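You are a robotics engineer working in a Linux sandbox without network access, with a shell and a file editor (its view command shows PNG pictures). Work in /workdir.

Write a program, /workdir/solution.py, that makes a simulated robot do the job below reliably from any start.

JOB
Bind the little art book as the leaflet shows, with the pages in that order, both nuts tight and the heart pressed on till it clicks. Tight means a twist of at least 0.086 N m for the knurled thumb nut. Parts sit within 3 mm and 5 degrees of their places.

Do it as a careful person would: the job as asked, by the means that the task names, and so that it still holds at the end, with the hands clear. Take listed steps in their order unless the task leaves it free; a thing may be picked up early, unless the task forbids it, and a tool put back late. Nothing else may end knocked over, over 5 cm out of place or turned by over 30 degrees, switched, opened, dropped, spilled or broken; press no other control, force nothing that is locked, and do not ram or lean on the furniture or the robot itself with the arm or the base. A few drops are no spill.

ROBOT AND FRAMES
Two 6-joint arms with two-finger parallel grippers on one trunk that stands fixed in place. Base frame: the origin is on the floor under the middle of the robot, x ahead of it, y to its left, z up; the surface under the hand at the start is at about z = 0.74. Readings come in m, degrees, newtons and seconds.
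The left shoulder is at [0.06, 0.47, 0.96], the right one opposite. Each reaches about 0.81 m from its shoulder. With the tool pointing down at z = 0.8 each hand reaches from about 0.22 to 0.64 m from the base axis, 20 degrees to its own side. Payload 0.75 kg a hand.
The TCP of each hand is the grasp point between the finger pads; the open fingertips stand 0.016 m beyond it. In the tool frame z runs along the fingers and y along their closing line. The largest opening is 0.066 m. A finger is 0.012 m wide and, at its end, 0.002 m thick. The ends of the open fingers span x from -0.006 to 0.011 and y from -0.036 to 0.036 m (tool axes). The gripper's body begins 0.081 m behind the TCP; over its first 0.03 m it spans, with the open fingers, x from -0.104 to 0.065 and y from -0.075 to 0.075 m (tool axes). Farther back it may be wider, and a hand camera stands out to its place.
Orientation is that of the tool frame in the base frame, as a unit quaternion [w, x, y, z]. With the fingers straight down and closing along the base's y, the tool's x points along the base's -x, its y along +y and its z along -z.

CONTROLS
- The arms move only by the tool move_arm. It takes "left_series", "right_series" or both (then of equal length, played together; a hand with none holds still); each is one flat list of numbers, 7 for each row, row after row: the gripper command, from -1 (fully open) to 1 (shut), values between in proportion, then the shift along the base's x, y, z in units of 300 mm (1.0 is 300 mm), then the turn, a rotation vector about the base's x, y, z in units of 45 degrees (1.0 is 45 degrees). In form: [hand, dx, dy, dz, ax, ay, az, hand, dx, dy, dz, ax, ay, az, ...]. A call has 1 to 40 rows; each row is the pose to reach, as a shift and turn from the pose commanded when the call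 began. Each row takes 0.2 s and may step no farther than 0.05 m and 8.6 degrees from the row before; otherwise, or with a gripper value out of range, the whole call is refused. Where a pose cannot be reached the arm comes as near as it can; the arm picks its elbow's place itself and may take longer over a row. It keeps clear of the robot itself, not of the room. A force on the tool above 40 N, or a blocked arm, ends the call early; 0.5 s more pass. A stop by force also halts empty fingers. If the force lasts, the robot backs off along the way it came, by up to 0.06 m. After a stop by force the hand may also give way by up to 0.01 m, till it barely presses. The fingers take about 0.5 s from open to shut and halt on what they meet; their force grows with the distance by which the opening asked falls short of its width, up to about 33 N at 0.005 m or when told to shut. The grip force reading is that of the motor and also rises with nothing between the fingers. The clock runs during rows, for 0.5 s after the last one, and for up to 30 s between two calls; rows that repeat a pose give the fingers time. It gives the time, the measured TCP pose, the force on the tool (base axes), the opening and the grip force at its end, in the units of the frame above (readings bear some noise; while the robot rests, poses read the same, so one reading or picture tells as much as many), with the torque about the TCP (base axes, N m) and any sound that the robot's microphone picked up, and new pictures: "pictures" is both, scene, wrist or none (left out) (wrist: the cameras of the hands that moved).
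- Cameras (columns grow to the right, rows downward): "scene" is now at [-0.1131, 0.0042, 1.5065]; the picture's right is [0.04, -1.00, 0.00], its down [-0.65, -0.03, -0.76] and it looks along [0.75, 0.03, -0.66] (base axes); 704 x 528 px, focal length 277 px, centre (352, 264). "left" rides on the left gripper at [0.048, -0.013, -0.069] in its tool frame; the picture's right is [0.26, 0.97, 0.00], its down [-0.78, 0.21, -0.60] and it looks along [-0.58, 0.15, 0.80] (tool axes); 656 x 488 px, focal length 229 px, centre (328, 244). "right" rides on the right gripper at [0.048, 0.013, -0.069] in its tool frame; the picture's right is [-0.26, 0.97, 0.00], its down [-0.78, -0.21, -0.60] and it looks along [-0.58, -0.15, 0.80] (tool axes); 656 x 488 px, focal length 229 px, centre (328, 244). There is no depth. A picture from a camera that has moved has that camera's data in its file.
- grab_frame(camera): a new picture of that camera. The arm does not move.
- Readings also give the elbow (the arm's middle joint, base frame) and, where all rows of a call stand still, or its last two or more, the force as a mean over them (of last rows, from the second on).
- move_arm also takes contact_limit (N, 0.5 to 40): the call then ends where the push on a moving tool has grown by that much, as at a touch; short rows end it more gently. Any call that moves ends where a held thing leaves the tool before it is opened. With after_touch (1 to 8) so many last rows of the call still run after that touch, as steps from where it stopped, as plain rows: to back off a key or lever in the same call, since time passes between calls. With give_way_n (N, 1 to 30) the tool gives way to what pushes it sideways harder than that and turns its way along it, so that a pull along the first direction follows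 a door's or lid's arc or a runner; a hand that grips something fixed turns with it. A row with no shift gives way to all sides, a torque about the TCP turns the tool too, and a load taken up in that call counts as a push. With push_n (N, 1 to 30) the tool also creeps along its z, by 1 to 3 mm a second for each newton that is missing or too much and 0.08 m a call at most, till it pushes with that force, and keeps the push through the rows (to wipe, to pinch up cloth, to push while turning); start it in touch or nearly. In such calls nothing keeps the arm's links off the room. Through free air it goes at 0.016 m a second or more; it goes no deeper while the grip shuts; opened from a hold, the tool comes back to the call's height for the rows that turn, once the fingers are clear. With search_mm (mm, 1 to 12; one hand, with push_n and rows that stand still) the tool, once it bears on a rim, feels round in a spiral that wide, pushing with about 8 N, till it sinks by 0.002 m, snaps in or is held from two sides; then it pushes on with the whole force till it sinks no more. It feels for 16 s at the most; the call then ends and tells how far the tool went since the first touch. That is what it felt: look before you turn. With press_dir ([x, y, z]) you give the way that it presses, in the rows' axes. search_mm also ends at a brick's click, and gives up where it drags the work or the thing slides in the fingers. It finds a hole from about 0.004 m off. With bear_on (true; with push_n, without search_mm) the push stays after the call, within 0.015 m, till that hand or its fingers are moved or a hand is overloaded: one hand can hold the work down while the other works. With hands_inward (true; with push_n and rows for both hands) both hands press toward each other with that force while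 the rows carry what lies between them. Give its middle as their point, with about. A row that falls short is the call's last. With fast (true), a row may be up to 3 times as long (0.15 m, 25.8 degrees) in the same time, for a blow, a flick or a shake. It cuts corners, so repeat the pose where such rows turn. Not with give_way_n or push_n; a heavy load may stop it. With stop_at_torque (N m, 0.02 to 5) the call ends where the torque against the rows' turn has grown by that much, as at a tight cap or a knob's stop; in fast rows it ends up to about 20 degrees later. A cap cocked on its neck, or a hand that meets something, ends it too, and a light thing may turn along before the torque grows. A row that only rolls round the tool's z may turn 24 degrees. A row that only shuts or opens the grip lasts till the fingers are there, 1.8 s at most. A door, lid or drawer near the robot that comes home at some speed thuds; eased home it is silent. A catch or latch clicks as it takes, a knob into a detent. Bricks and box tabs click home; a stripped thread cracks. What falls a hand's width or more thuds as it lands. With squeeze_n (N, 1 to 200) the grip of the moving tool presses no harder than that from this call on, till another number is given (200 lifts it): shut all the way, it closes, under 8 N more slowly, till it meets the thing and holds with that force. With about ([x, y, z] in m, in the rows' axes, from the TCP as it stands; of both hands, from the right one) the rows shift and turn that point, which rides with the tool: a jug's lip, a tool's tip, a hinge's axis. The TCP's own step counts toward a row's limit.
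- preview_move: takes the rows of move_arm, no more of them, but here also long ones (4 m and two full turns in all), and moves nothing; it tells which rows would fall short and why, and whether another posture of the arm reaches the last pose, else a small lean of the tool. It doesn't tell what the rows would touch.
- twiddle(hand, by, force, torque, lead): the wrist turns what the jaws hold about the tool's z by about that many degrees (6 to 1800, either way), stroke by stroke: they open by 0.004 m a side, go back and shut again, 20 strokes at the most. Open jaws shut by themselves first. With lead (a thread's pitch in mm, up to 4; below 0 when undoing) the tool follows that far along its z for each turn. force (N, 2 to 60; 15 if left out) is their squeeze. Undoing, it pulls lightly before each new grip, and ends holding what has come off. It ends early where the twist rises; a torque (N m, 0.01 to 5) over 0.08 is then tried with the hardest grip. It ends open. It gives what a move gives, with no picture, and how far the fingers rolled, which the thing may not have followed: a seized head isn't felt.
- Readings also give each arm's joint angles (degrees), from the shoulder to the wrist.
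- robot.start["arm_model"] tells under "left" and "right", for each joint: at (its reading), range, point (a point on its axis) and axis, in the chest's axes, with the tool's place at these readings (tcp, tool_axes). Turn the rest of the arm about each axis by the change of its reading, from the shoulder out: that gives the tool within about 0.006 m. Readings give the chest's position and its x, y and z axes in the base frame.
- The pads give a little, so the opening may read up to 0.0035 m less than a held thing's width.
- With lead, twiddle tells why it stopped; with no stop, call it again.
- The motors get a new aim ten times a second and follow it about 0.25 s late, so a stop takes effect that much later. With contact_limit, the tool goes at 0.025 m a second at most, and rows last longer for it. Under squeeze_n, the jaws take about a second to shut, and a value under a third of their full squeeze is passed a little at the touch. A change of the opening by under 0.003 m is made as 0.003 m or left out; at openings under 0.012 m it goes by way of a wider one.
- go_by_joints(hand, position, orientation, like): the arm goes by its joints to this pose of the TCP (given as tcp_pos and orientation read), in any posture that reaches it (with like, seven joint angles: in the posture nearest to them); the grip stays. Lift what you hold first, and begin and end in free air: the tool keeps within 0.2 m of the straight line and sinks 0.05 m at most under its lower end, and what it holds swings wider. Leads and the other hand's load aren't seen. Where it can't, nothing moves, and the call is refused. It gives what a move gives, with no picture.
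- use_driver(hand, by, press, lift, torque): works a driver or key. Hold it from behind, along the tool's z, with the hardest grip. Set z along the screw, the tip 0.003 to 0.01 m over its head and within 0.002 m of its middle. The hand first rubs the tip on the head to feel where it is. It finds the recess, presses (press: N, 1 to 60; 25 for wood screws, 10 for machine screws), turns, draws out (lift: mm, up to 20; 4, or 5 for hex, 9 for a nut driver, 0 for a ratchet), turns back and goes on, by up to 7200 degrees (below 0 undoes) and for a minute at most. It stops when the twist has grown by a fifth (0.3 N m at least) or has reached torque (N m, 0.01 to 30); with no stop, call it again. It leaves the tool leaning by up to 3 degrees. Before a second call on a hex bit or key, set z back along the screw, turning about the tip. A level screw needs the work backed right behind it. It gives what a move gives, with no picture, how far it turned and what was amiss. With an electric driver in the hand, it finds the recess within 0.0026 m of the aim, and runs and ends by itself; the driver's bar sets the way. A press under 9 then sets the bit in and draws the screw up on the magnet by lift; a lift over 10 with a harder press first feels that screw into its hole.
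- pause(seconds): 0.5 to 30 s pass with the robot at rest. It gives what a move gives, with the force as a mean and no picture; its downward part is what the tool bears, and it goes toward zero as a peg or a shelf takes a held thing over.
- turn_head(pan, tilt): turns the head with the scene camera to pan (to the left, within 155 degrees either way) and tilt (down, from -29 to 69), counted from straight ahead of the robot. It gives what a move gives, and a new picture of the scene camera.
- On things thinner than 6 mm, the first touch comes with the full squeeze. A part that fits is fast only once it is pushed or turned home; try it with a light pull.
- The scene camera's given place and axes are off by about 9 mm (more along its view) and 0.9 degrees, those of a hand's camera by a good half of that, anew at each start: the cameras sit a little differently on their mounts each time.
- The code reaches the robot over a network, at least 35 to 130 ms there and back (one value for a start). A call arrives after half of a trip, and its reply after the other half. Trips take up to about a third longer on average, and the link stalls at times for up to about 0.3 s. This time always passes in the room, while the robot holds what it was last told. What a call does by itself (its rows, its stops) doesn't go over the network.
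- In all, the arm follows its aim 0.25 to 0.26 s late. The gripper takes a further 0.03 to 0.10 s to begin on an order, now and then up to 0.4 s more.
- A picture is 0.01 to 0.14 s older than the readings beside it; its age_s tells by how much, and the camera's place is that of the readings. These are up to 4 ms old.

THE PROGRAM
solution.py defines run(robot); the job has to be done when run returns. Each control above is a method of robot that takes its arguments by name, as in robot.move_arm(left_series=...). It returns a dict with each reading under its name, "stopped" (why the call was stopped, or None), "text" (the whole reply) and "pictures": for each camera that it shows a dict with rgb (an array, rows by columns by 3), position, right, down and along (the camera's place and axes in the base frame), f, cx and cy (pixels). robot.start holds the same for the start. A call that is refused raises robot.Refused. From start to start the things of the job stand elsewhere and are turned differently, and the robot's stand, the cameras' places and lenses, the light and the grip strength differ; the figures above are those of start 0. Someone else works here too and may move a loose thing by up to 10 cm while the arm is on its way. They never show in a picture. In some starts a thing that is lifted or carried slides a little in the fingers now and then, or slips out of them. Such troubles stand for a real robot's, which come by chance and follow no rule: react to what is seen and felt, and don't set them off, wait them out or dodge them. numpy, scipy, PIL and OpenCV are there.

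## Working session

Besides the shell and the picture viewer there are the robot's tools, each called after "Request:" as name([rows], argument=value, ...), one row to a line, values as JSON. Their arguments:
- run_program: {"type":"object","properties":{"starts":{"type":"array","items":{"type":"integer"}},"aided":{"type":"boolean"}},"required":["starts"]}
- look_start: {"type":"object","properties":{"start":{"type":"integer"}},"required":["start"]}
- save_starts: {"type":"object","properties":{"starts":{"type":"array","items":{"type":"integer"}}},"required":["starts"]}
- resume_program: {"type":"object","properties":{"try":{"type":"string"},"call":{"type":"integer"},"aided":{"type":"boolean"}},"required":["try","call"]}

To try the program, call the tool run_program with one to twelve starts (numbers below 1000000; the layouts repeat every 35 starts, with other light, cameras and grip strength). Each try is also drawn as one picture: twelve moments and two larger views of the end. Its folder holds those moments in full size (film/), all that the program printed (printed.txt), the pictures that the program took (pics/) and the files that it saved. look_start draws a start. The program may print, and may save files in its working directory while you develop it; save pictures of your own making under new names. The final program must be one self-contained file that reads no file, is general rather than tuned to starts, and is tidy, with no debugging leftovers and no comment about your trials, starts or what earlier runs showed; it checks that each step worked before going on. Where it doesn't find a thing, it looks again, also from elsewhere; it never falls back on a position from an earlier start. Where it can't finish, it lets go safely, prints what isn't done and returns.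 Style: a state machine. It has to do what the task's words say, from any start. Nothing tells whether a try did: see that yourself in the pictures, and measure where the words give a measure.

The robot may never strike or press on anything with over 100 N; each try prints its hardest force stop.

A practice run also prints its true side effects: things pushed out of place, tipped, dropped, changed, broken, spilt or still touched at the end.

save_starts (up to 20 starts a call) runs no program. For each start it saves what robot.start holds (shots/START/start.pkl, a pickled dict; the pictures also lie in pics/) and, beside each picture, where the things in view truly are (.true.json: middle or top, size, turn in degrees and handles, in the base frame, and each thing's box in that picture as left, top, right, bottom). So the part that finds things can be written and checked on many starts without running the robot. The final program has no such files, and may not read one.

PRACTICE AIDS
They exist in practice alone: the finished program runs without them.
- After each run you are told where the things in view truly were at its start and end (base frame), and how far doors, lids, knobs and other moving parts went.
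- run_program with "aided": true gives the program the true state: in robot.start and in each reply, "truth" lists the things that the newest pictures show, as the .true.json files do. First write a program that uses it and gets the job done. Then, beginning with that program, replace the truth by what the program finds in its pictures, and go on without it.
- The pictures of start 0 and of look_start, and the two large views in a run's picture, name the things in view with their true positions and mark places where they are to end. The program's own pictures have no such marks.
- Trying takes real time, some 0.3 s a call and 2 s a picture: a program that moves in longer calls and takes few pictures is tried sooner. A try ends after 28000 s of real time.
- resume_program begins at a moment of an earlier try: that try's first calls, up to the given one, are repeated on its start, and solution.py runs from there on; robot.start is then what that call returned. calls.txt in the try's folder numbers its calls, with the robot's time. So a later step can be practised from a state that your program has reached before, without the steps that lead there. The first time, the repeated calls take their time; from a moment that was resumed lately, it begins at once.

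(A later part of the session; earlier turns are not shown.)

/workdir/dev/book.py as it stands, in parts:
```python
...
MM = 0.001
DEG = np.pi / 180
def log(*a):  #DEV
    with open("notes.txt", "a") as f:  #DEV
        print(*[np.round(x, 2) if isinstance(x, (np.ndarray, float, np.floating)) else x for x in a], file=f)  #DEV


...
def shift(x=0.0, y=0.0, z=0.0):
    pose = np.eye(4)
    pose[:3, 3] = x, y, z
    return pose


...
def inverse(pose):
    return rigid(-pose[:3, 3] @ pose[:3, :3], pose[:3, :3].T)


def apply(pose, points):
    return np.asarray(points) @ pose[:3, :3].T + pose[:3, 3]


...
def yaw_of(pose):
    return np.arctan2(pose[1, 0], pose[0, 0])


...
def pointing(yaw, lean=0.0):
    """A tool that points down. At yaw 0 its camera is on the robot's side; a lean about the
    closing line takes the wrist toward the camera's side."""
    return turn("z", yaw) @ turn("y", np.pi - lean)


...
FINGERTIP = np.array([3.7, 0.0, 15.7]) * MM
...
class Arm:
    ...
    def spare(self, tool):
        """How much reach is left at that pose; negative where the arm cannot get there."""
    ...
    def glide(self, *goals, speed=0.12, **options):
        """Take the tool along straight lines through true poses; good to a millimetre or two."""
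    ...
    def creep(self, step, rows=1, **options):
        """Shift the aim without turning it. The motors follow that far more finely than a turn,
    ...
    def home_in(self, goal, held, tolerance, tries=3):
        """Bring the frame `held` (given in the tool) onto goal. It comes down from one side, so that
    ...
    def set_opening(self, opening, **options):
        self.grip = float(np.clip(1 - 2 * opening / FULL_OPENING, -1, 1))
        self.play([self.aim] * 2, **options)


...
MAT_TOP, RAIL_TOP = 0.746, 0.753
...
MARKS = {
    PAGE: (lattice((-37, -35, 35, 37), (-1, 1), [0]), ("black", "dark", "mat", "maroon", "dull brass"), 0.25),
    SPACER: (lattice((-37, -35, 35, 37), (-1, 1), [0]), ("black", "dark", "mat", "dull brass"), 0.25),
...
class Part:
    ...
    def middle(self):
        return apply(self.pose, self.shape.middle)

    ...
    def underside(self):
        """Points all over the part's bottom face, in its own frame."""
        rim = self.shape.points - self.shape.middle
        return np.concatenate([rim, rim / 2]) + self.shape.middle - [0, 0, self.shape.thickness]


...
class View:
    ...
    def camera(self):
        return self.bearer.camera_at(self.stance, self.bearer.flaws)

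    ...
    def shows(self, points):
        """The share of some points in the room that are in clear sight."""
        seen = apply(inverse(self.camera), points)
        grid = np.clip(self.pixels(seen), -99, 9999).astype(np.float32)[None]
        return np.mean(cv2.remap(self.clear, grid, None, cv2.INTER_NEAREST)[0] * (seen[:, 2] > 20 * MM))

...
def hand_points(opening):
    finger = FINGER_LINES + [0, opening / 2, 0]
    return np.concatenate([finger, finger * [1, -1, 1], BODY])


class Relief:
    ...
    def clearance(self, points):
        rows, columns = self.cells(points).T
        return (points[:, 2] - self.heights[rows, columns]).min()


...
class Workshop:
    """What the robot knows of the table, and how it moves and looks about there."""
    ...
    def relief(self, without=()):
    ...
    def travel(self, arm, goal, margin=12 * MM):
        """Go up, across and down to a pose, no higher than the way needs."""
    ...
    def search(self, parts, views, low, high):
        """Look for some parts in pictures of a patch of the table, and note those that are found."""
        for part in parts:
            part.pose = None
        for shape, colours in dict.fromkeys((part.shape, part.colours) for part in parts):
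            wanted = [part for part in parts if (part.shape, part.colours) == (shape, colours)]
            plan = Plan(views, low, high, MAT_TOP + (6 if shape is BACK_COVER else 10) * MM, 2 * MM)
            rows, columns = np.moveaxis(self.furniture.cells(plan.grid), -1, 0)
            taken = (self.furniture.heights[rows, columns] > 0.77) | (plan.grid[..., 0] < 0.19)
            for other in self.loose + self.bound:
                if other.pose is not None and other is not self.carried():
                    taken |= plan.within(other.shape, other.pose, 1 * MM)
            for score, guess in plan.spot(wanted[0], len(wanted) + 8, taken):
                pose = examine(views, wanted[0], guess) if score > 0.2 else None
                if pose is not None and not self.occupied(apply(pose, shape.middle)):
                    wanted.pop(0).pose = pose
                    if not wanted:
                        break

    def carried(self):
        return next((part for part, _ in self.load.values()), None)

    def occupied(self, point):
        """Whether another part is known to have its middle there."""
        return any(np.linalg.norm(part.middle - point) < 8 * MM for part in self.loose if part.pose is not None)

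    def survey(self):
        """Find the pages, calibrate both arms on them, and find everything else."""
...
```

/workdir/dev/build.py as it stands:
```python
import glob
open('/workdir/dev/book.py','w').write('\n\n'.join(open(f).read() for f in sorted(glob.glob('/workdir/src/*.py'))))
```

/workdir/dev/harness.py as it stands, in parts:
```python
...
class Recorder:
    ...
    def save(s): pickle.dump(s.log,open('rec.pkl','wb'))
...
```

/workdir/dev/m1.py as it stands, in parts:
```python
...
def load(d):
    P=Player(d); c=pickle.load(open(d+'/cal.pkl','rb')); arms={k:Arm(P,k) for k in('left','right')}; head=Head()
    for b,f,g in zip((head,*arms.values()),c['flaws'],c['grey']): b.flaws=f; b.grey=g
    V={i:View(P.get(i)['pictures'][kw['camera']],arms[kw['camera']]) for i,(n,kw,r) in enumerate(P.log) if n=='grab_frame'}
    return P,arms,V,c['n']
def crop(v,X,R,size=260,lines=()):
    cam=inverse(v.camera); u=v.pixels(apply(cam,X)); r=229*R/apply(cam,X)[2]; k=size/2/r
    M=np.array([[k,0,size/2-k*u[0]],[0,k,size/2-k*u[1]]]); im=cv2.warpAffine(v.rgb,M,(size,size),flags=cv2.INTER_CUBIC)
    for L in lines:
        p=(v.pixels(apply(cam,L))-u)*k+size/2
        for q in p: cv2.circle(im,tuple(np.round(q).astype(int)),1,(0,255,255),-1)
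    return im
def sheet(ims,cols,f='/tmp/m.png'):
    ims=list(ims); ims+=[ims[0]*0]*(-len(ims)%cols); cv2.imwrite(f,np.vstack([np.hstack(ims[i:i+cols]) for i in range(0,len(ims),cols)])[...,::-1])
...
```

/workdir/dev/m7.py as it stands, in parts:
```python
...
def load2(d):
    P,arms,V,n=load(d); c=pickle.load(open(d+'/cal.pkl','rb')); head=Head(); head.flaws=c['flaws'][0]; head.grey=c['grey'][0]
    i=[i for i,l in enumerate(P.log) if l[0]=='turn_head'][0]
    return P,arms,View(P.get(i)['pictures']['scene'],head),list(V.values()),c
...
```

View /workdir/start0/pics/000_scene.png

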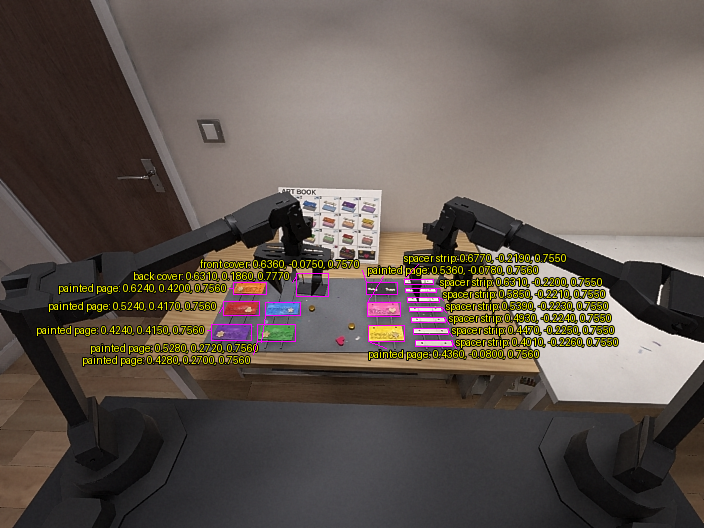

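```bash
cd /workdir; ls shots | head -30; ls shots/0 shots/0/pics; python3 - <<'E'
import json,glob,numpy as np
d=json.load(open(glob.glob('shots/0/pics/*scene.true.json')[0]))
print(type(d)); 
for t in (d if isinstance(d,list) else d['things'])[:30]:
    print({k:v for k,v in t.items() if k!='box'})
E
cat dev/m11.py; cat dev/m7.py; cat dev/mont.py; cat dev/m1.py | head -40; cat dev/m4.py
```

```text
0
1
10
11
12
13
14
15
16
17
18
19
2
3
4
5
6
7
8
9
shots/0:
pics
start.pkl

shots/0/pics:
000_left.json
000_left.png
000_left.true.json
000_right.json
000_right.png
000_right.true.json
000_scene.json
000_scene.png
000_scene.true.json
<class 'dict'>
{'name': 'back cover', 'centre': [0.631, 0.186, 0.777], 'size': [0.11, 0.058, 0.061], 'yaw': -95.0, 'tilt': 0, 'foot_top_z': [0.746, 0.807]}
{'name': 'painted page', 'centre': [0.528, 0.272, 0.756], 'size': [0.11, 0.058, 0.006], 'yaw': -87.0, 'tilt': 0, 'foot_top_z': [0.753, 0.759]}
{'name': 'spacer strip', 'centre': [0.401, -0.226, 0.755], 'size': [0.11, 0.018, 0.004], 'yaw': -89.0, 'tilt': 0, 'foot_top_z': [0.753, 0.757]}
{'name': 'painted page', 'centre': [0.424, 0.415, 0.756], 'size': [0.11, 0.058, 0.006], 'yaw': -91.0, 'tilt': 0, 'foot_top_z': [0.753, 0.759]}
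{'name': 'spacer strip', 'centre': [0.447, -0.225, 0.755], 'size': [0.11, 0.018, 0.004], 'yaw': -89.0, 'tilt': 0, 'foot_top_z': [0.753, 0.757]}
{'name': 'painted page', 'centre': [0.536, -0.078, 0.756], 'size': [0.11, 0.058, 0.006], 'yaw': -87.0, 'tilt': 0, 'foot_top_z': [0.753, 0.759]}
{'name': 'spacer strip', 'centre': [0.493, -0.224, 0.755], 'size': [0.11, 0.018, 0.004], 'yaw': -89.0, 'tilt': 0, 'foot_top_z': [0.753, 0.757]}
{'name': 'painted page', 'centre': [0.624, 0.42, 0.756], 'size': [0.11, 0.058, 0.006], 'yaw': -91.0, 'tilt': 0, 'foot_top_z': [0.753, 0.759]}
{'name': 'spacer strip', 'centre': [0.539, -0.223, 0.755], 'size': [0.11, 0.018, 0.004], 'yaw': -89.0, 'tilt': 0, 'foot_top_z': [0.753, 0.757]}
{'name': 'painted page', 'centre': [0.436, -0.08, 0.756], 'size': [0.11, 0.058, 0.006], 'yaw': -87.0, 'tilt': 0, 'foot_top_z': [0.753, 0.759]}
{'name': 'spacer strip', 'centre': [0.585, -0.221, 0.755], 'size': [0.11, 0.018, 0.004], 'yaw': -89.0, 'tilt': 0, 'foot_top_z': [0.753, 0.757]}
{'name': 'painted page', 'centre': [0.428, 0.27, 0.756], 'size': [0.11, 0.058, 0.006], 'yaw': -91.0, 'tilt': 0, 'foot_top_z': [0.753, 0.759]}
{'name': 'spacer strip', 'centre': [0.631, -0.22, 0.755], 'size': [0.11, 0.018, 0.004], 'yaw': -89.0, 'tilt': 0, 'foot_top_z': [0.753, 0.757]}
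{'name': 'painted page', 'centre': [0.524, 0.417, 0.756], 'size': [0.11, 0.058, 0.006], 'yaw': -87.0, 'tilt': 0, 'foot_top_z': [0.753, 0.759]}
{'name': 'spacer strip', 'centre': [0.677, -0.219, 0.755], 'size': [0.11, 0.018, 0.004], 'yaw': -89.0, 'tilt': 0, 'foot_top_z': [0.753, 0.757]}
{'name': 'front cover', 'centre': [0.636, -0.075, 0.757], 'size': [0.11, 0.058, 0.008], 'yaw': -89.0, 'tilt': 0, 'foot_top_z': [0.753, 0.761]}
from m7 import *
import time,os
os.chdir('/tmp'); 
for s in(0,4,7,10,11,2):
    open('notes.txt','w').close()
    P,arms,scene,views,c=load2(f'/workdir/runs/014_start{s}'); w=Workshop(P); w.head=scene.bearer
    for p,q in zip(w.pages,c['pages']): p.pose=q
    t=time.time(); low,high=np.min([p.middle for p in w.pages],0),np.max([p.middle for p in w.pages],0)
    w.enter_leaflet(scene); patch = low[:2] - (0.12, 0.3), high[:2] + (0.17, 0.15)
    w.search(w.spacers,views,*patch); boards=w.pages+w.spacers
    for part in boards: part.pose = level(*part.pose[:2, 3], RAIL_TOP + part.shape.thickness, yaw_of(part.pose))
    miss,_,_=calibrate([scene] + views, boards, (4, 3, 2, 2)); open('notes.txt','w').close()
    w.search([w.back,w.front,*w.nuts,w.heart],views+[scene],*patch); w.enter_mat(boards)
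    print(s,round(time.time()-t),np.median(abs(miss)).round(2),[p.name for p in w.loose+w.bound if p.pose is None],w.mat_size,'pages',np.round([marks_seen(views,p,p.pose) for p in w.pages+w.spacers[:2]],1)); print(open('notes.txt').read().replace('   examine','').rstrip())
    cv2.imwrite(f'/tmp/r{s}.png',np.clip((w.relief().heights[80:600,150:950][::-1,::-1]-.74)**.5*900,0,255))
from m1 import *
def load2(d):
    P,arms,V,n=load(d); c=pickle.load(open(d+'/cal.pkl','rb')); head=Head(); head.flaws=c['flaws'][0]; head.grey=c['grey'][0]
    i=[i for i,l in enumerate(P.log) if l[0]=='turn_head'][0]
    return P,arms,View(P.get(i)['pictures']['scene'],head),list(V.values()),c
if __name__=='__main__':
  ims=[]
  for s in(0,4,7,10,11,2):
    P,arms,scene,views,c=load2(f'runs/014_start{s}')
    col=scene.rgb/scene.bearer.grey; m=((col.min(-1)>1.45)&(col.max(-1)<1.25*col.min(-1))).astype(np.uint8)
    im=scene.rgb.copy(); im[m>0]=im[m>0]*[.6,1,.6]; ims.append(im[40:400,60:660])
    print(s,(np.concatenate([a.flaws for a in arms.values()])/np.tile(np.r_[[DEG]*6,[MM]*3,[DEG]*3,[MM]*3,[DEG]*3],2)).round(1))
  sheet(ims,3)
import sys
from PIL import Image, ImageDraw
def mont(files,cols=2,out='/tmp/m.png',scale=1.0,crop=None):
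    ims=[Image.open(f).convert('RGB') for f in files]
    if crop: ims=[i.crop(crop) for i in ims]
    ims=[i.resize((int(i.width*scale),int(i.height*scale)),Image.LANCZOS) for i in ims]
    w=max(i.width for i in ims);h=max(i.height for i in ims)
    W=Image.new('RGB',(w*cols,h*((len(ims)+cols-1)//cols)))
    for k,im in enumerate(ims):
        ImageDraw.Draw(im).text((3,3),files[k].split('/')[-1],fill=(255,255,0))
        W.paste(im,((k%cols)*w,(k//cols)*h))
    W.save(out)
if __name__=='__main__':
    import argparse
    a=argparse.ArgumentParser(); a.add_argument('f',nargs='+'); a.add_argument('-c',type=int,default=2); a.add_argument('-s',type=float,default=1); a.add_argument('-o',default='/tmp/m.png'); a.add_argument('--crop',type=int,nargs=4)
    a=a.parse_args(); mont(a.f,a.c,a.o,a.s,a.crop)
import sys; sys.path.insert(0,'/workdir/dev')
from book import *
from harness import Player
import pickle
np.set_printoptions(linewidth=200,suppress=True,precision=2)
def load(d):
    P=Player(d); c=pickle.load(open(d+'/cal.pkl','rb')); arms={k:Arm(P,k) for k in('left','right')}; head=Head()
    for b,f,g in zip((head,*arms.values()),c['flaws'],c['grey']): b.flaws=f; b.grey=g
    V={i:View(P.get(i)['pictures'][kw['camera']],arms[kw['camera']]) for i,(n,kw,r) in enumerate(P.log) if n=='grab_frame'}
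    return P,arms,V,c['n']
def crop(v,X,R,size=260,lines=()):
    cam=inverse(v.camera); u=v.pixels(apply(cam,X)); r=229*R/apply(cam,X)[2]; k=size/2/r
    M=np.array([[k,0,size/2-k*u[0]],[0,k,size/2-k*u[1]]]); im=cv2.warpAffine(v.rgb,M,(size,size),flags=cv2.INTER_CUBIC)
    for L in lines:
        p=(v.pixels(apply(cam,L))-u)*k+size/2
        for q in p: cv2.circle(im,tuple(np.round(q).astype(int)),1,(0,255,255),-1)
    return im
def sheet(ims,cols,f='/tmp/m.png'):
    ims=list(ims); ims+=[ims[0]*0]*(-len(ims)%cols); cv2.imwrite(f,np.vstack([np.hstack(ims[i:i+cols]) for i in range(0,len(ims),cols)])[...,::-1])
if __name__=='__main__':
    P,arms,V,n=load('runs/013_start14'); C=[v for i,v in V.items() if i>=n]; print(len(C),[a.flaws.round(3) for a in arms.values()])
    for k,v in enumerate(C): cv2.imwrite(f'/tmp/c{k:02d}.png',v.rgb[...,::-1])
from m1 import *
import book
P,arms,V,n=load('runs/013_start14'); C=[v for i,v in V.items() if i>=n]; A=list(V.values())
SP=np.r_[[5*MM]*3,[.1]*3]
def show(name,views,part,g,sp=SP,reaches=(6,4,2,2)):
    pose,k,sh=fit(views,part,g,sp,reaches); m=np.concatenate([find_edges(v,part,pose,2).misses(inverse(v.camera)@pose) for v in views])
    print(name,(pose[:3,3]*1000).round(2),(Rotation.from_matrix(pose[:3,:3]).as_euler('xyz')/DEG).round(2),k,round(sh,2),'mean',m.mean().round(2),'mad',np.median(abs(m)).round(2)); return pose
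def ov(v,part,pose,R,X=None):
    e=find_edges(v,part,pose,2); X=apply(pose,[0,0,0] if X is None else X); im=crop(v,X,R,300); cam=inverse(v.camera); u=v.pixels(apply(cam,X)); k=150/(229*R/apply(cam,X)[2])
    for q in (v.pixels(apply(cam@pose,part.shape.contour(inverse(cam@pose)[:3,3])[0]))-u)*k+150: cv2.circle(im,tuple(np.round(q).astype(int)),1,(0,255,255),-1)
    for q in (e.pixels-u)*k+150: cv2.circle(im,tuple(np.round(q).astype(int)),1,(255,0,0),-1)
    return im
if __name__=='__main__':
  ims=[]
  for r,h in((10.5,11),(11,11),(11,12),(11,13),(11.5,12)):
    nut=Part('n',Shape(circle(0,r,32),h,chunky=True),BRASS); pn=show(f'nut {r} {h}',C[:7],nut,level(.573,.176,.758,0))
  nut=Part('n',NUT,BRASS); pn=show('nut',C[:7],nut,level(.573,.176,.758,0)); ims+=[ov(C[k],nut,pn,.018) for k in(0,1,2,4,5,6)]
  for h in(9,10,11,12):
    ht=Part('h',Shape(heart_outline(),h,chunky=True),('crimson','maroon','pink')); ph=show(f'heart {h}',C[7:14],ht,level(.565,.0935,.757,19*DEG))
  ht.shape=HEART; ph=show('heart',C[7:14],ht,level(.565,.0935,.757,19*DEG)); ims+=[ov(C[k],ht,ph,.024) for k in(7,8,9,11,12,13)]
  bc=Part('c',BACK_COVER,('dark',)); pb=show('back',C[21:],bc,level(.446,.083,.749,142*DEG)@shift(y=.02))
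  for r in(1.9,2,2.2):
    po=Part('p',Pins(POSTS,r*MM,.02),BRASS); pp=show(f'posts {r}',C[21:],po,pb@shift(z=.058),np.r_[[3*MM]*3,1e-4,1e-4,.05])
  po.shape.radius=.002
  for k in range(21,28): show(' single',[C[k]],po,pp@nudge([.001,-.001,0,0,0,.01]),np.r_[[3*MM]*2,.2*MM,1e-4,1e-4,.05])
  ims+=[ov(C[k],po,pp,.015,POSTS[j]) for k,j in((21,0),(22,1),(24,0),(24,1),(25,1),(26,0))]
  show('front',C[14:21],Part('f',PAGE,('dark',)),level(.567,-.086,.756,-90*DEG))
  show('pink',C[14:21],Part('f',PAGE,('pink',)),level(.467,-.086,.756,-88*DEG))
  for x in(.446,.492,.538): show('spacer',C[14:21],Part('f',SPACER,('white',)),level(x,-.231,.757,-90*DEG))
  sheet(ims,6)
```

```bash
cd /workdir; python3 - <<'E'
import json,glob,numpy as np,pickle
for s in range(20):
    T={}
    for f in glob.glob(f'shots/{s}/pics/*.true.json'):
        for t in json.load(open(f))['things']:
            T[(t['name'],tuple(t['centre']))]=t
    g=lambda n:[t for k,t in T.items() if k[0]==n]
    names=set(k[0] for k in T)
    if s==0: print(names)
    b=g('back cover'); f=g('front cover'); sp=g('spacer strip'); pg=g('painted page')
    fm=lambda t:'(%d,%d,%d°)'%(t['centre'][0]*1000,t['centre'][1]*1000,t['yaw'])
    oth=[t for k,t in T.items() if k[0] not in('back cover','front cover','spacer strip','painted page')]
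    print(s,'back',[fm(t) for t in b],'front',[fm(t) for t in f],'sp x',[round(x*1000) for x in(min(t['centre'][0] for t in sp),max(t['centre'][0] for t in sp))],round(sp[0]['centre'][1]*1000),'pg ymax',round(max(t['centre'][1] for t in pg)*1000),[t['name'][:5]+fm(t) for t in oth])
E
ls runs/014_start0; cat runs/014_start0/printed.txt | head; ls runs/014_start0/film | head -20
```

```text
{'front cover', 'back cover', 'painted page', 'spacer strip'}
0 back ['(631,186,-95°)'] front ['(636,-75,-89°)'] sp x [401, 677] -226 pg ymax 420 []
1 back ['(516,110,-170°)'] front ['(512,-59,-89°)'] sp x [278, 554] -210 pg ymax 436 []
2 back ['(571,170,24°)'] front ['(522,-49,-94°)'] sp x [275, 550] -177 pg ymax 459 []
3 back ['(418,41,-106°)'] front ['(540,-134,-89°)'] sp x [304, 580] -283 pg ymax 361 []
4 back ['(339,349,-169°)'] front ['(528,116,-90°)'] sp x [291, 567] -31 pg ymax 611 []
5 back ['(539,111,144°)'] front ['(519,-57,-92°)'] sp x [276, 552] -195 pg ymax 444 []
6 back ['(457,141,-101°)'] front ['(575,-65,-88°)'] sp x [342, 618] -217 pg ymax 430 []
7 back ['(375,269,-82°)'] front ['(479,72,-92°)'] sp x [237, 513] -66 pg ymax 572 []
8 back ['(555,109,158°)'] front ['(564,-18,-90°)'] sp x [325, 601] -161 pg ymax 479 []
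9 back ['(443,82,-146°)'] front ['(521,-140,-92°)'] sp x [278, 553] -276 pg ymax 362 []
10 back ['(574,10,-129°)'] front ['(522,-145,-91°)'] sp x [281, 557] -285 pg ymax 354 []
11 back ['(533,158,13°)'] front ['(481,-122,-91°)'] sp x [241, 517] -264 pg ymax 376 []
12 back ['(517,32,78°)'] front ['(531,-183,-88°)'] sp x [298, 574] -335 pg ymax 312 []
13 back ['(581,149,28°)'] front ['(549,-141,-86°)'] sp x [321, 596] -301 pg ymax 353 []
14 back ['(446,81,142°)'] front ['(547,-87,-90°)'] sp x [308, 584] -231 pg ymax 408 []
15 back ['(522,206,175°)'] front ['(477,-28,-93°)'] sp x [232, 507] -161 pg ymax 476 []
16 back ['(525,179,-143°)'] front ['(508,26,-86°)'] sp x [279, 555] -134 pg ymax 520 []
17 back ['(569,348,-172°)'] front ['(539,62,-91°)'] sp x [299, 575] -79 pg ymax 560 []
18 back ['(484,208,-150°)'] front ['(536,50,-88°)'] sp x [304, 580] -105 pg ymax 545 []
19 back ['(503,220,-78°)'] front ['(541,33,-91°)'] sp x [301, 577] -108 pg ymax 531 []
cal.pkl
calls.txt
film
film.png
notes.txt
pics
printed.txt
rec.pkl
solution.py
00_0s.png
01_9s.png
02_24s.png
03_37s.png
04_52s.png
05_63s.png
06_85s.png
07_96s.png
08_110s.png
09_129s.png
10_146s.png
11_160s.png
```

```bash
cd /workdir; ls runs/013_start14/pics | head -80 | tr '\n' ' '; ls runs/002_start1/pics runs/003_start0/pics | tr '\n' ' '; cat runs/014_start0/calls.txt | head -8
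```

```text
000_left.json 000_left.png 000_right.json 000_right.png 000_scene.json 000_scene.png 006_scene.json 006_scene.png 009_left.json 009_left.png 011_left.json 011_left.png 014_left.json 014_left.png 016_left.json 016_left.png 019_left.json 019_left.png 021_left.json 021_left.png 025_left.json 025_left.png 027_left.json 027_left.png 030_left.json 030_left.png 033_left.json 033_left.png 035_left.json 035_left.png 038_left.json 038_left.png 040_left.json 040_left.png 043_left.json 043_left.png 047_right.json 047_right.png 049_right.json 049_right.png 052_right.json 052_right.png 054_right.json 054_right.png 057_right.json 057_right.png 059_right.json 059_right.png 063_right.json 063_right.png 065_right.json 065_right.png 068_right.json 068_right.png 071_right.json 071_right.png 073_right.json 073_right.png 076_right.json 076_right.png 078_right.json 078_right.png 080_right.json 080_right.png 085_left.json 085_left.png 087_left.json 087_left.png 089_left.json 089_left.png 092_left.json 092_left.png 094_left.json 094_left.png 097_left.json 097_left.png 099_left.json 099_left.png 103_left.json 103_left.png runs/002_start1/pics: 000_left.json 000_left.png 000_right.json 000_right.png 000_scene.json 000_scene.png  runs/003_start0/pics: 000_left.json 000_left.png 000_right.json 000_right.png 000_scene.json 000_scene.png 003_left.json 003_left.png 1 0.8 s go_by_joints
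2 1.5 s go_by_joints
3 4.9 s move_arm
4 8.3 s move_arm
5 9.4 s turn_head
6 18.6 s move_arm
7 18.6 s grab_frame
8 20.8 s move_arm
```

View /workdir/runs/014_start0/film.png

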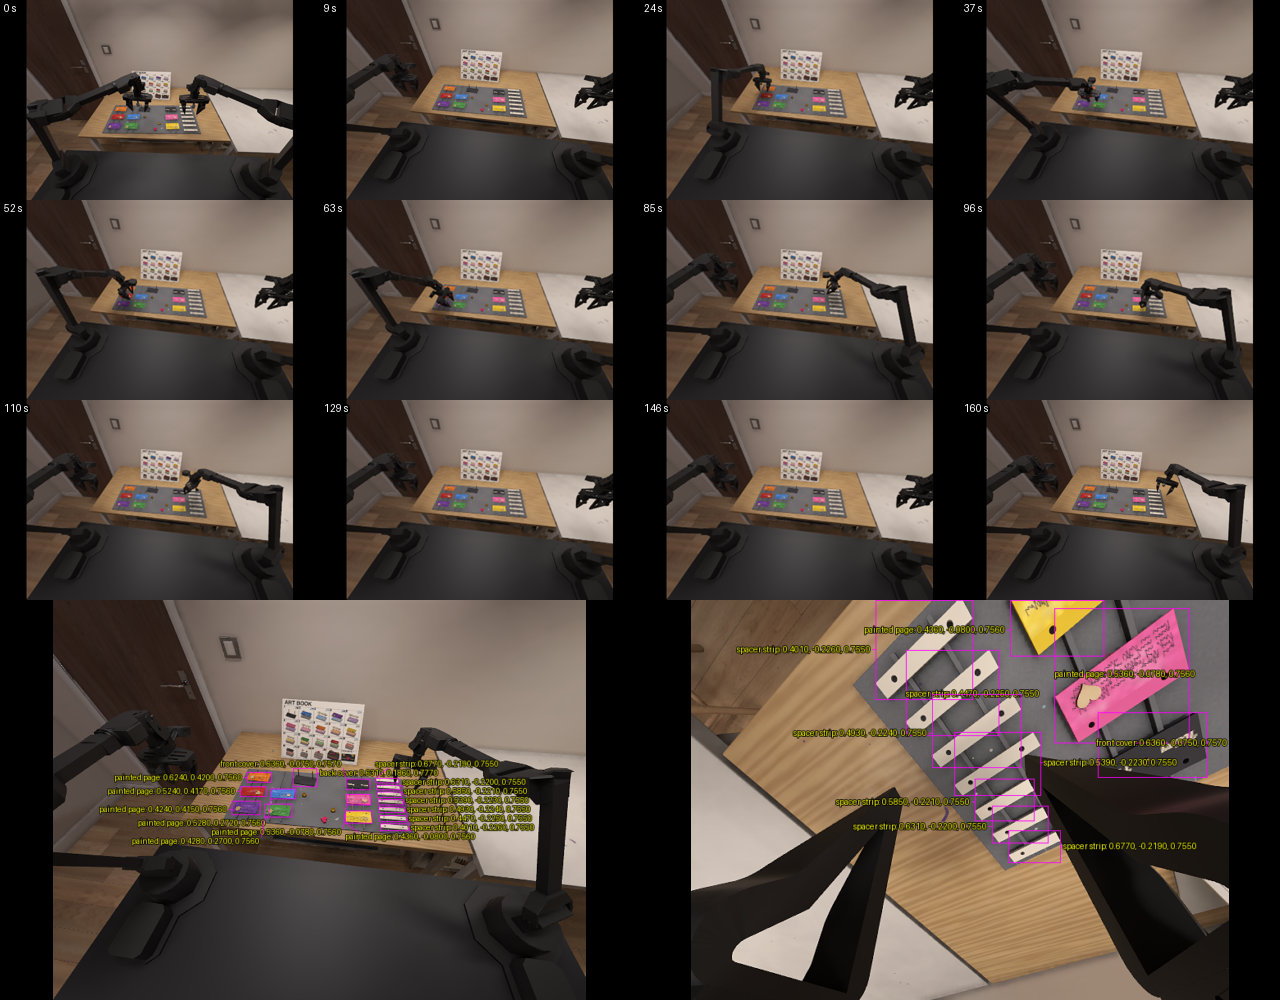

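```bash
cd /workdir; python3 - <<'E'
import re
p='src/e_work.py'; s=open(p).read()
s=s.replace('''not self.occupied(apply(pose, shape.middle)):''','''not self.occupied(wanted[0], pose):''')
s=s.replace('''    def occupied(self, point):
        """Whether another part is known to have its middle there."""
        return any(np.linalg.norm(part.middle - point) < 8 * MM for part in self.loose if part.pose is not None)
''','''    def occupied(self, part, pose):
        """Whether at that pose the part would run through, or lie under, one that is known."""
        points = apply(pose, part.underside() * [1, 1, 0.3])
        for other in self.loose + self.bound:
            if other is not part and other.pose is not None and other is not self.carried():
                local = apply(inverse(other.pose), points) - other.shape.middle
                if np.mean((abs(local[:, :2]) < other.shape.size / 2).all(1) & (local[:, 2] < 1 * MM)) > 0.15:
                    return True
        return False
''')
open(p,'w').write(s)
p='src/b_parts.py'; s=open(p).read()
s=s.replace('''"maroon", "dull brass"), 0.25),''','''"maroon", "dull brass"), 0.02),''')
open(p,'w').write(s)
E
python3 dev/build.py
cat > solution.py <<'E'
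import sys; sys.path.insert(0,'/workdir/dev')
from book import *
from harness import Recorder
import pickle
def run(robot):
    robot=Recorder(robot)
    try:
        w=Workshop(robot); w.survey()
        pickle.dump(dict(flaws=[b.flaws for b in(w.head,*w.arms)],grey=[b.grey for b in(w.head,*w.arms)],n=len(robot.log),pages=[p.pose for p in w.pages]),open('cal.pkl','wb'))
        for p in w.loose+w.bound: log(p.name, None if p.pose is None else np.r_[p.middle*1000,yaw_of(p.pose)/DEG])
        log(w.arms[0].limits/DEG)
        rel=w.relief(); y0=w.front.middle[1]
        for a in w.arms:
            a.set_opening(.03)
            for lean in(-35,0,30,-20):
                pts=hand_points(.03); best=None
                for x in np.arange(w.front.middle[0]-.2,w.front.middle[0]-.02,.01):
                    for y in np.arange(y0+.08,y0+.27,.01):
                        t=pointing(a.sign*90*DEG,lean*DEG); t=shift(*([x,y,MAT_TOP+.003]-t[:3,:3]@FINGERTIP))@t
                        if a.spare(t)>.01 and rel.clearance(apply(shift(z=.003)@t,pts))>0 and all(np.hypot(*(p.middle[:2]-[x,y]))>.05+p.shape.size[0]/2 for p in w.nuts+[w.heart,w.back] if p.pose is not None): best=t; break
                    if best is not None: break
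                if best is None: log(a.side,lean,'no spot'); continue
                w.travel(a,shift(z=.03)@best); a.home_in(shift(z=.006)@best,np.eye(4),.001)
                zs=[];fs=[]
                for k in range(11):
                    a.creep(np.array([0,0,-.0015])); zs.append((apply(a.tool,FINGERTIP)[2]-MAT_TOP)*1000); fs.append(a.force[2])
                log(a.side,lean,best[:2,3],np.array(zs),np.array(fs))
                a.glide(shift(z=.04)@a.tool)
    finally: robot.save()
E
```

```text
(no output)
```

Request:
run_program(starts=[14,10])

```text
start 14: the program ran to its end; ended at 307 s after 214 calls; force stops 0; side effects: none; picture: runs/015_start14/film.png
truly, at the start (base frame, m): back cover middle [0.446, 0.081, 0.777], turned 142.0 degrees; painted page middle [0.448, 0.263, 0.756], turned -88.0 degrees; spacer strip middle [0.308, -0.231, 0.755], turned -90.0 degrees; painted page middle [0.348, 0.408, 0.756], turned -92.0 degrees; spacer strip middle [0.354, -0.232, 0.755], turned -90.0 degrees; painted page middle [0.447, -0.087, 0.756], turned -88.0 degrees; spacer strip middle [0.4, -0.232, 0.755], turned -90.0 degrees; painted page middle [0.548, 0.408, 0.756], turned -92.0 degrees; spacer strip middle [0.446, -0.232, 0.755], turned -90.0 degrees; painted page middle [0.347, -0.087, 0.756], turned -88.0 degrees; spacer strip middle [0.492, -0.232, 0.755], turned -90.0 degrees; painted page middle [0.348, 0.263, 0.756], turned -92.0 degrees; spacer strip middle [0.538, -0.232, 0.755], turned -90.0 degrees; painted page middle [0.448, 0.408, 0.756], turned -88.0 degrees; spacer strip middle [0.584, -0.232, 0.755], turned -90.0 degrees; front cover middle [0.547, -0.087, 0.757], turned -90.0 degrees
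truly, at the end (base frame, m): back cover middle [0.446, 0.081, 0.777], turned 142.0 degrees; painted page middle [0.448, 0.263, 0.756], turned -88.0 degrees; spacer strip middle [0.308, -0.232, 0.755], turned -90.0 degrees; painted page middle [0.348, 0.408, 0.756], turned -92.0 degrees; spacer strip middle [0.354, -0.232, 0.755], turned -90.0 degrees; painted page middle [0.447, -0.087, 0.756], turned -88.0 degrees; spacer strip middle [0.4, -0.232, 0.755], turned -90.0 degrees; painted page middle [0.548, 0.408, 0.756], turned -92.0 degrees; spacer strip middle [0.446, -0.232, 0.755], turned -90.0 degrees; painted page middle [0.347, -0.087, 0.756], turned -88.0 degrees; spacer strip middle [0.492, -0.232, 0.755], turned -90.0 degrees; painted page middle [0.348, 0.263, 0.756], turned -92.0 degrees; painted page middle [0.448, 0.408, 0.756], turned -88.0 degrees; front cover middle [0.547, -0.087, 0.757], turned -90.0 degrees; knurled thumb nut middle [0.307, 0.043, 0.752], turned 20.0 degrees; knurled thumb nut middle [0.574, 0.175, 0.752], turned 128.0 degrees

start 10: the program ran to its end; ended at 315 s after 228 calls; force stops 0; side effects: none; picture: runs/015_start10/film.png
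truly, at the start (base frame, m): back cover middle [0.574, 0.01, 0.777], turned -129.0 degrees; painted page middle [0.43, 0.207, 0.756], turned -89.0 degrees; spacer strip middle [0.281, -0.285, 0.755], turned -91.0 degrees; painted page middle [0.333, 0.354, 0.756], turned -93.0 degrees; spacer strip middle [0.327, -0.286, 0.755], turned -91.0 degrees; painted page middle [0.422, -0.143, 0.756], turned -89.0 degrees; spacer strip middle [0.373, -0.287, 0.755], turned -91.0 degrees; painted page middle [0.533, 0.35, 0.756], turned -93.0 degrees; spacer strip middle [0.419, -0.288, 0.755], turned -91.0 degrees; painted page middle [0.322, -0.141, 0.756], turned -89.0 degrees; spacer strip middle [0.465, -0.289, 0.755], turned -91.0 degrees; painted page middle [0.33, 0.209, 0.756], turned -93.0 degrees; spacer strip middle [0.511, -0.29, 0.755], turned -91.0 degrees; painted page middle [0.433, 0.352, 0.756], turned -89.0 degrees; spacer strip middle [0.557, -0.291, 0.755], turned -91.0 degrees; front cover middle [0.522, -0.145, 0.757], turned -91.0 degrees
truly, at the end (base frame, m): back cover middle [0.574, 0.01, 0.777], turned -129.0 degrees; painted page middle [0.43, 0.207, 0.756], turned -89.0 degrees; spacer strip middle [0.281, -0.285, 0.755], turned -91.0 degrees; painted page middle [0.333, 0.354, 0.756], turned -93.0 degrees; spacer strip middle [0.327, -0.286, 0.755], turned -91.0 degrees; painted page middle [0.422, -0.143, 0.756], turned -89.0 degrees; spacer strip middle [0.373, -0.287, 0.755], turned -91.0 degrees; painted page middle [0.533, 0.35, 0.756], turned -93.0 degrees; spacer strip middle [0.419, -0.288, 0.755], turned -91.0 degrees; painted page middle [0.322, -0.141, 0.756], turned -89.0 degrees; spacer strip middle [0.465, -0.289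, 0.755], turned -91.0 degrees; painted page middle [0.33, 0.209, 0.756], turned -93.0 degrees; painted page middle [0.433, 0.352, 0.756], turned -89.0 degrees; front cover middle [0.522, -0.145, 0.757], turned -91.0 degrees; knurled thumb nut middle [0.255, -0.044, 0.751], turned 73.0 degrees; knurled thumb nut middle [0.27, 0.084, 0.752], turned -44.0 degrees
```

```bash
cd /workdir; for s in 14 10; do grep -v examine runs/015_start$s/notes.txt; done
```

```text
calibrated 36 15298 0.36
blue page [448.84 264.89 756.   -88.33]
purple page [349.54 410.47 756.   -92.34]
pink page [446.83 -85.23 756.   -88.33]
orange page [549.55 409.5  756.   -92.38]
yellow page [346.99 -84.77 756.   -88.33]
green page [348.79 265.4  756.   -92.35]
red page [449.54 410.   756.   -88.32]
spacer [ 583.77 -230.91  757.     89.69]
spacer [ 491.99 -230.39  757.     89.63]
spacer [ 537.95 -230.65  757.     89.66]
spacer [ 446.04 -230.15  757.     89.65]
spacer [ 354.13 -229.61  757.     89.69]
spacer [ 308.1  -229.37  757.     89.69]
spacer [ 400.09 -229.9   757.     89.67]
front cover [546.25 -86.36 756.78 -89.73]
nut [574.86 175.85 757.28   0.11]
nut [304.8  102.26 757.96   0.  ]
heart [565.13  90.98 757.15 -18.9 ]
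back cover [446.67  82.47 752.25 142.  ]
[[-175. -104.    2. -175. -105. -175.]
 [ 175.   70.  178.  175.  126.  175.]]
left -35 [0.35 0.03] [7.84 5.48 4.81 4.83 4.68 4.59 4.59 4.83 4.87 4.91 4.72] [ 2.1  0.7  1.5  3.1  5.3  8.1  9.4 12.6 14.4 14.3 17. ]
left 0 [ 0.35 -0.  ] [8.12 8.13 8.34 8.44 8.56 8.48 8.39 8.39 8.2  7.91 6.41] [-1.8 -1.  -0.9 -0.3  0.   0.5 -0.6  0.   0.3  0.8  1.9]
left 30 [0.35 0.15] [6.51 5.21 4.01 4.01 4.01 4.01 4.01 4.01 4.01 4.   3.92] [ 1.1  0.5  4.2  5.2  8.1  9.2 12.9 16.6 17.1 18.9 22.2]
left -20 [0.35 0.  ] [7.12 5.21 3.41 3.44 3.35 3.28 3.31 3.54 3.55 3.69 3.59] [ 0.3  0.7  2.9  5.   7.3  9.1  8.6 10.3 12.9 13.2 16.4]
right -35 [ 0.35 -0.01] [6.53 5.61 4.81 4.73 4.64 4.65 4.8  4.76 4.78 4.54 4.6 ] [ 1.5  2.1  1.8  3.7  5.1  6.9  8.5 11.6 13.8 14.1 17.1]
right 0 [ 0.35 -0.01] [7.69 5.98 5.9  2.9  2.51 1.   1.   1.   1.   1.01 1.01] [ 1.   0.8  0.6  0.5  0.1  5.5  8.3  9.2 10.4 12.5 12.1]
right 30 no spot
right -20 [ 0.35 -0.02] [7.12 6.4  4.4  2.98 3.   3.02 3.15 3.17 3.09 3.14 3.15] [ 2.2 -0.4  1.7  3.   5.9  7.6  8.4  8.4 11.9 13.6 16.3]
calibrated 36 13579 0.59
blue page [431.43 202.8  756.    90.1 ]
purple page [336.22 350.99 756.   -93.9 ]
pink page [ 419.75 -147.01  756.    -89.96]
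orange page [535.92 344.39 756.   -93.93]
yellow page [ 319.86 -143.59  756.    -89.96]
green page [331.5  206.1  756.   -93.95]
red page [436.03 347.74 756.   -89.92]
spacer [ 460.79 -293.37  757.     88.01]
spacer [ 552.62 -296.52  757.     87.85]
spacer [ 414.86 -291.79  757.     88.01]
spacer [ 368.89 -290.19  757.     88.03]
spacer [ 506.79 -294.97  757.     87.91]
spacer [ 322.85 -288.61  757.     88.05]
spacer [ 276.85 -287.06  757.     88.09]
front cover [ 519.56 -150.69  756.09  -91.36]
nut [255.03 -44.75 755.52  16.32]
nut [270.33  80.58 758.33   0.14]
heart [382.28  70.75 756.94  31.99]
back cover [ 573.22    3.49  751.18 -129.75]
[[-175. -104.    2. -175. -105. -175.]
 [ 175.   70.  178.  175.  126.  175.]]
left -35 [ 0.32 -0.06] [7.52 4.04 4.27 3.97 3.94 3.96 3.94 3.9  3.91 3.97 3.99] [ 1.1  2.   1.   3.3  4.4  7.4  8.9 10.8 11.7 12.4 15.5]
left 0 [ 0.32 -0.05] [7.27 6.91 5.9  5.93 5.25 5.27 5.27 4.6  4.5  4.53 4.49] [-2.2 -0.9 -1.1 -0.9 -1.2 -0.3 -0.6 -0.6  0.6  1.2  1.1]
left 30 [0.33 0.1 ] [8.19 7.1  5.29 3.81 3.3  3.3  3.3  3.4  3.4  3.39 3.39] [ 0.9  1.   1.6  1.   4.2  6.2  8.1 10.9 12.5 13.5 16. ]
left -20 [ 0.32 -0.06] [6.26 6.3  3.36 3.4  2.62 2.53 2.59 2.62 2.55 2.49 2.67] [0.8 1.6 1.6 1.1 3.  5.8 5.4 6.2 8.  8.1 9.9]
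right -35 [ 0.32 -0.07] [8.92 7.06 5.35 4.61 4.55 4.65 4.59 4.59 4.48 4.57 4.55] [ 0.9  1.9  1.5  2.6  7.6  7.8 10.8 14.2 16.4 16.2 17.1]
right 0 [ 0.32 -0.07] [9.1  7.59 5.89 4.38 3.39 1.98 0.68 0.68 0.59 0.59 0.58] [ 2.   0.4  2.   1.6  0.5  0.5  4.1  6.9  8.7 11.8 12.9]
right 30 [ 0.32 -0.07] [9.21 9.19 9.08 8.52 8.4  7.76 7.64 7.32 6.54 6.21 3.82] [-1.2 -0.5  0.8 -0.8 -0.9  0.9  0.1  0.6  1.   1.2  2.3]
right -20 [ 0.32 -0.08] [6.82 6.03 4.24 2.75 2.67 2.89 2.81 2.72 2.74 2.76 2.48] [ 0.8  1.4  0.8  2.5  5.6  8.   9.1 11.9 14.4 14.9 18.9]
```

```bash
cd /workdir; cat > /tmp/t.py <<'E'
import sys; sys.path.insert(0,'/workdir/dev')
from m7 import *
P,arms,scene,views,c=load2('runs/015_start10')
ims=[]
for k in (0,3):
  pose=c['pages'][k]; mid=apply(pose,PAGE.middle)
  vs=sorted((v for v in views if v.shows(mid[None])),key=lambda v:np.linalg.norm(v.camera[:3,3]-mid))[:5]
  for v in vs: ims.append(crop(v,mid,.07,250,[apply(pose,PAGE.points)]))
P,arms,scene,views,c=load2('runs/015_start14')
for f in ('03','06','07','08','11'):
    import glob
    im=cv2.imread(glob.glob(f'runs/015_start14/film/{f}_*')[0])[...,::-1]; h,w=im.shape[:2]
    ims.append(cv2.resize(im[int(.3*h):int(.3*h)+w//3,w//3:w//3*2],(250,250)).astype(np.float32))
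sheet(ims,5)
E
python3 /tmp/t.py; grep -n "nut" runs/015_start14/notes.txt | head -20
```

```text
11:   examine nut 6 158 0.88 4.03 [574.86 175.85 757.28] [2.82 4.63 0.11]
12:   examine nut 6 157 0.82 3.38 [304.8  102.26 757.96] [0.99 0.12 0.  ]
29:nut [574.86 175.85 757.28   0.11]
30:nut [304.8  102.26 757.96   0.  ][ WARN:0@1.309] global loadsave.cpp:1063 imwrite_ Unsupported depth image for selected encoder is fallbacked to CV_8U.
```

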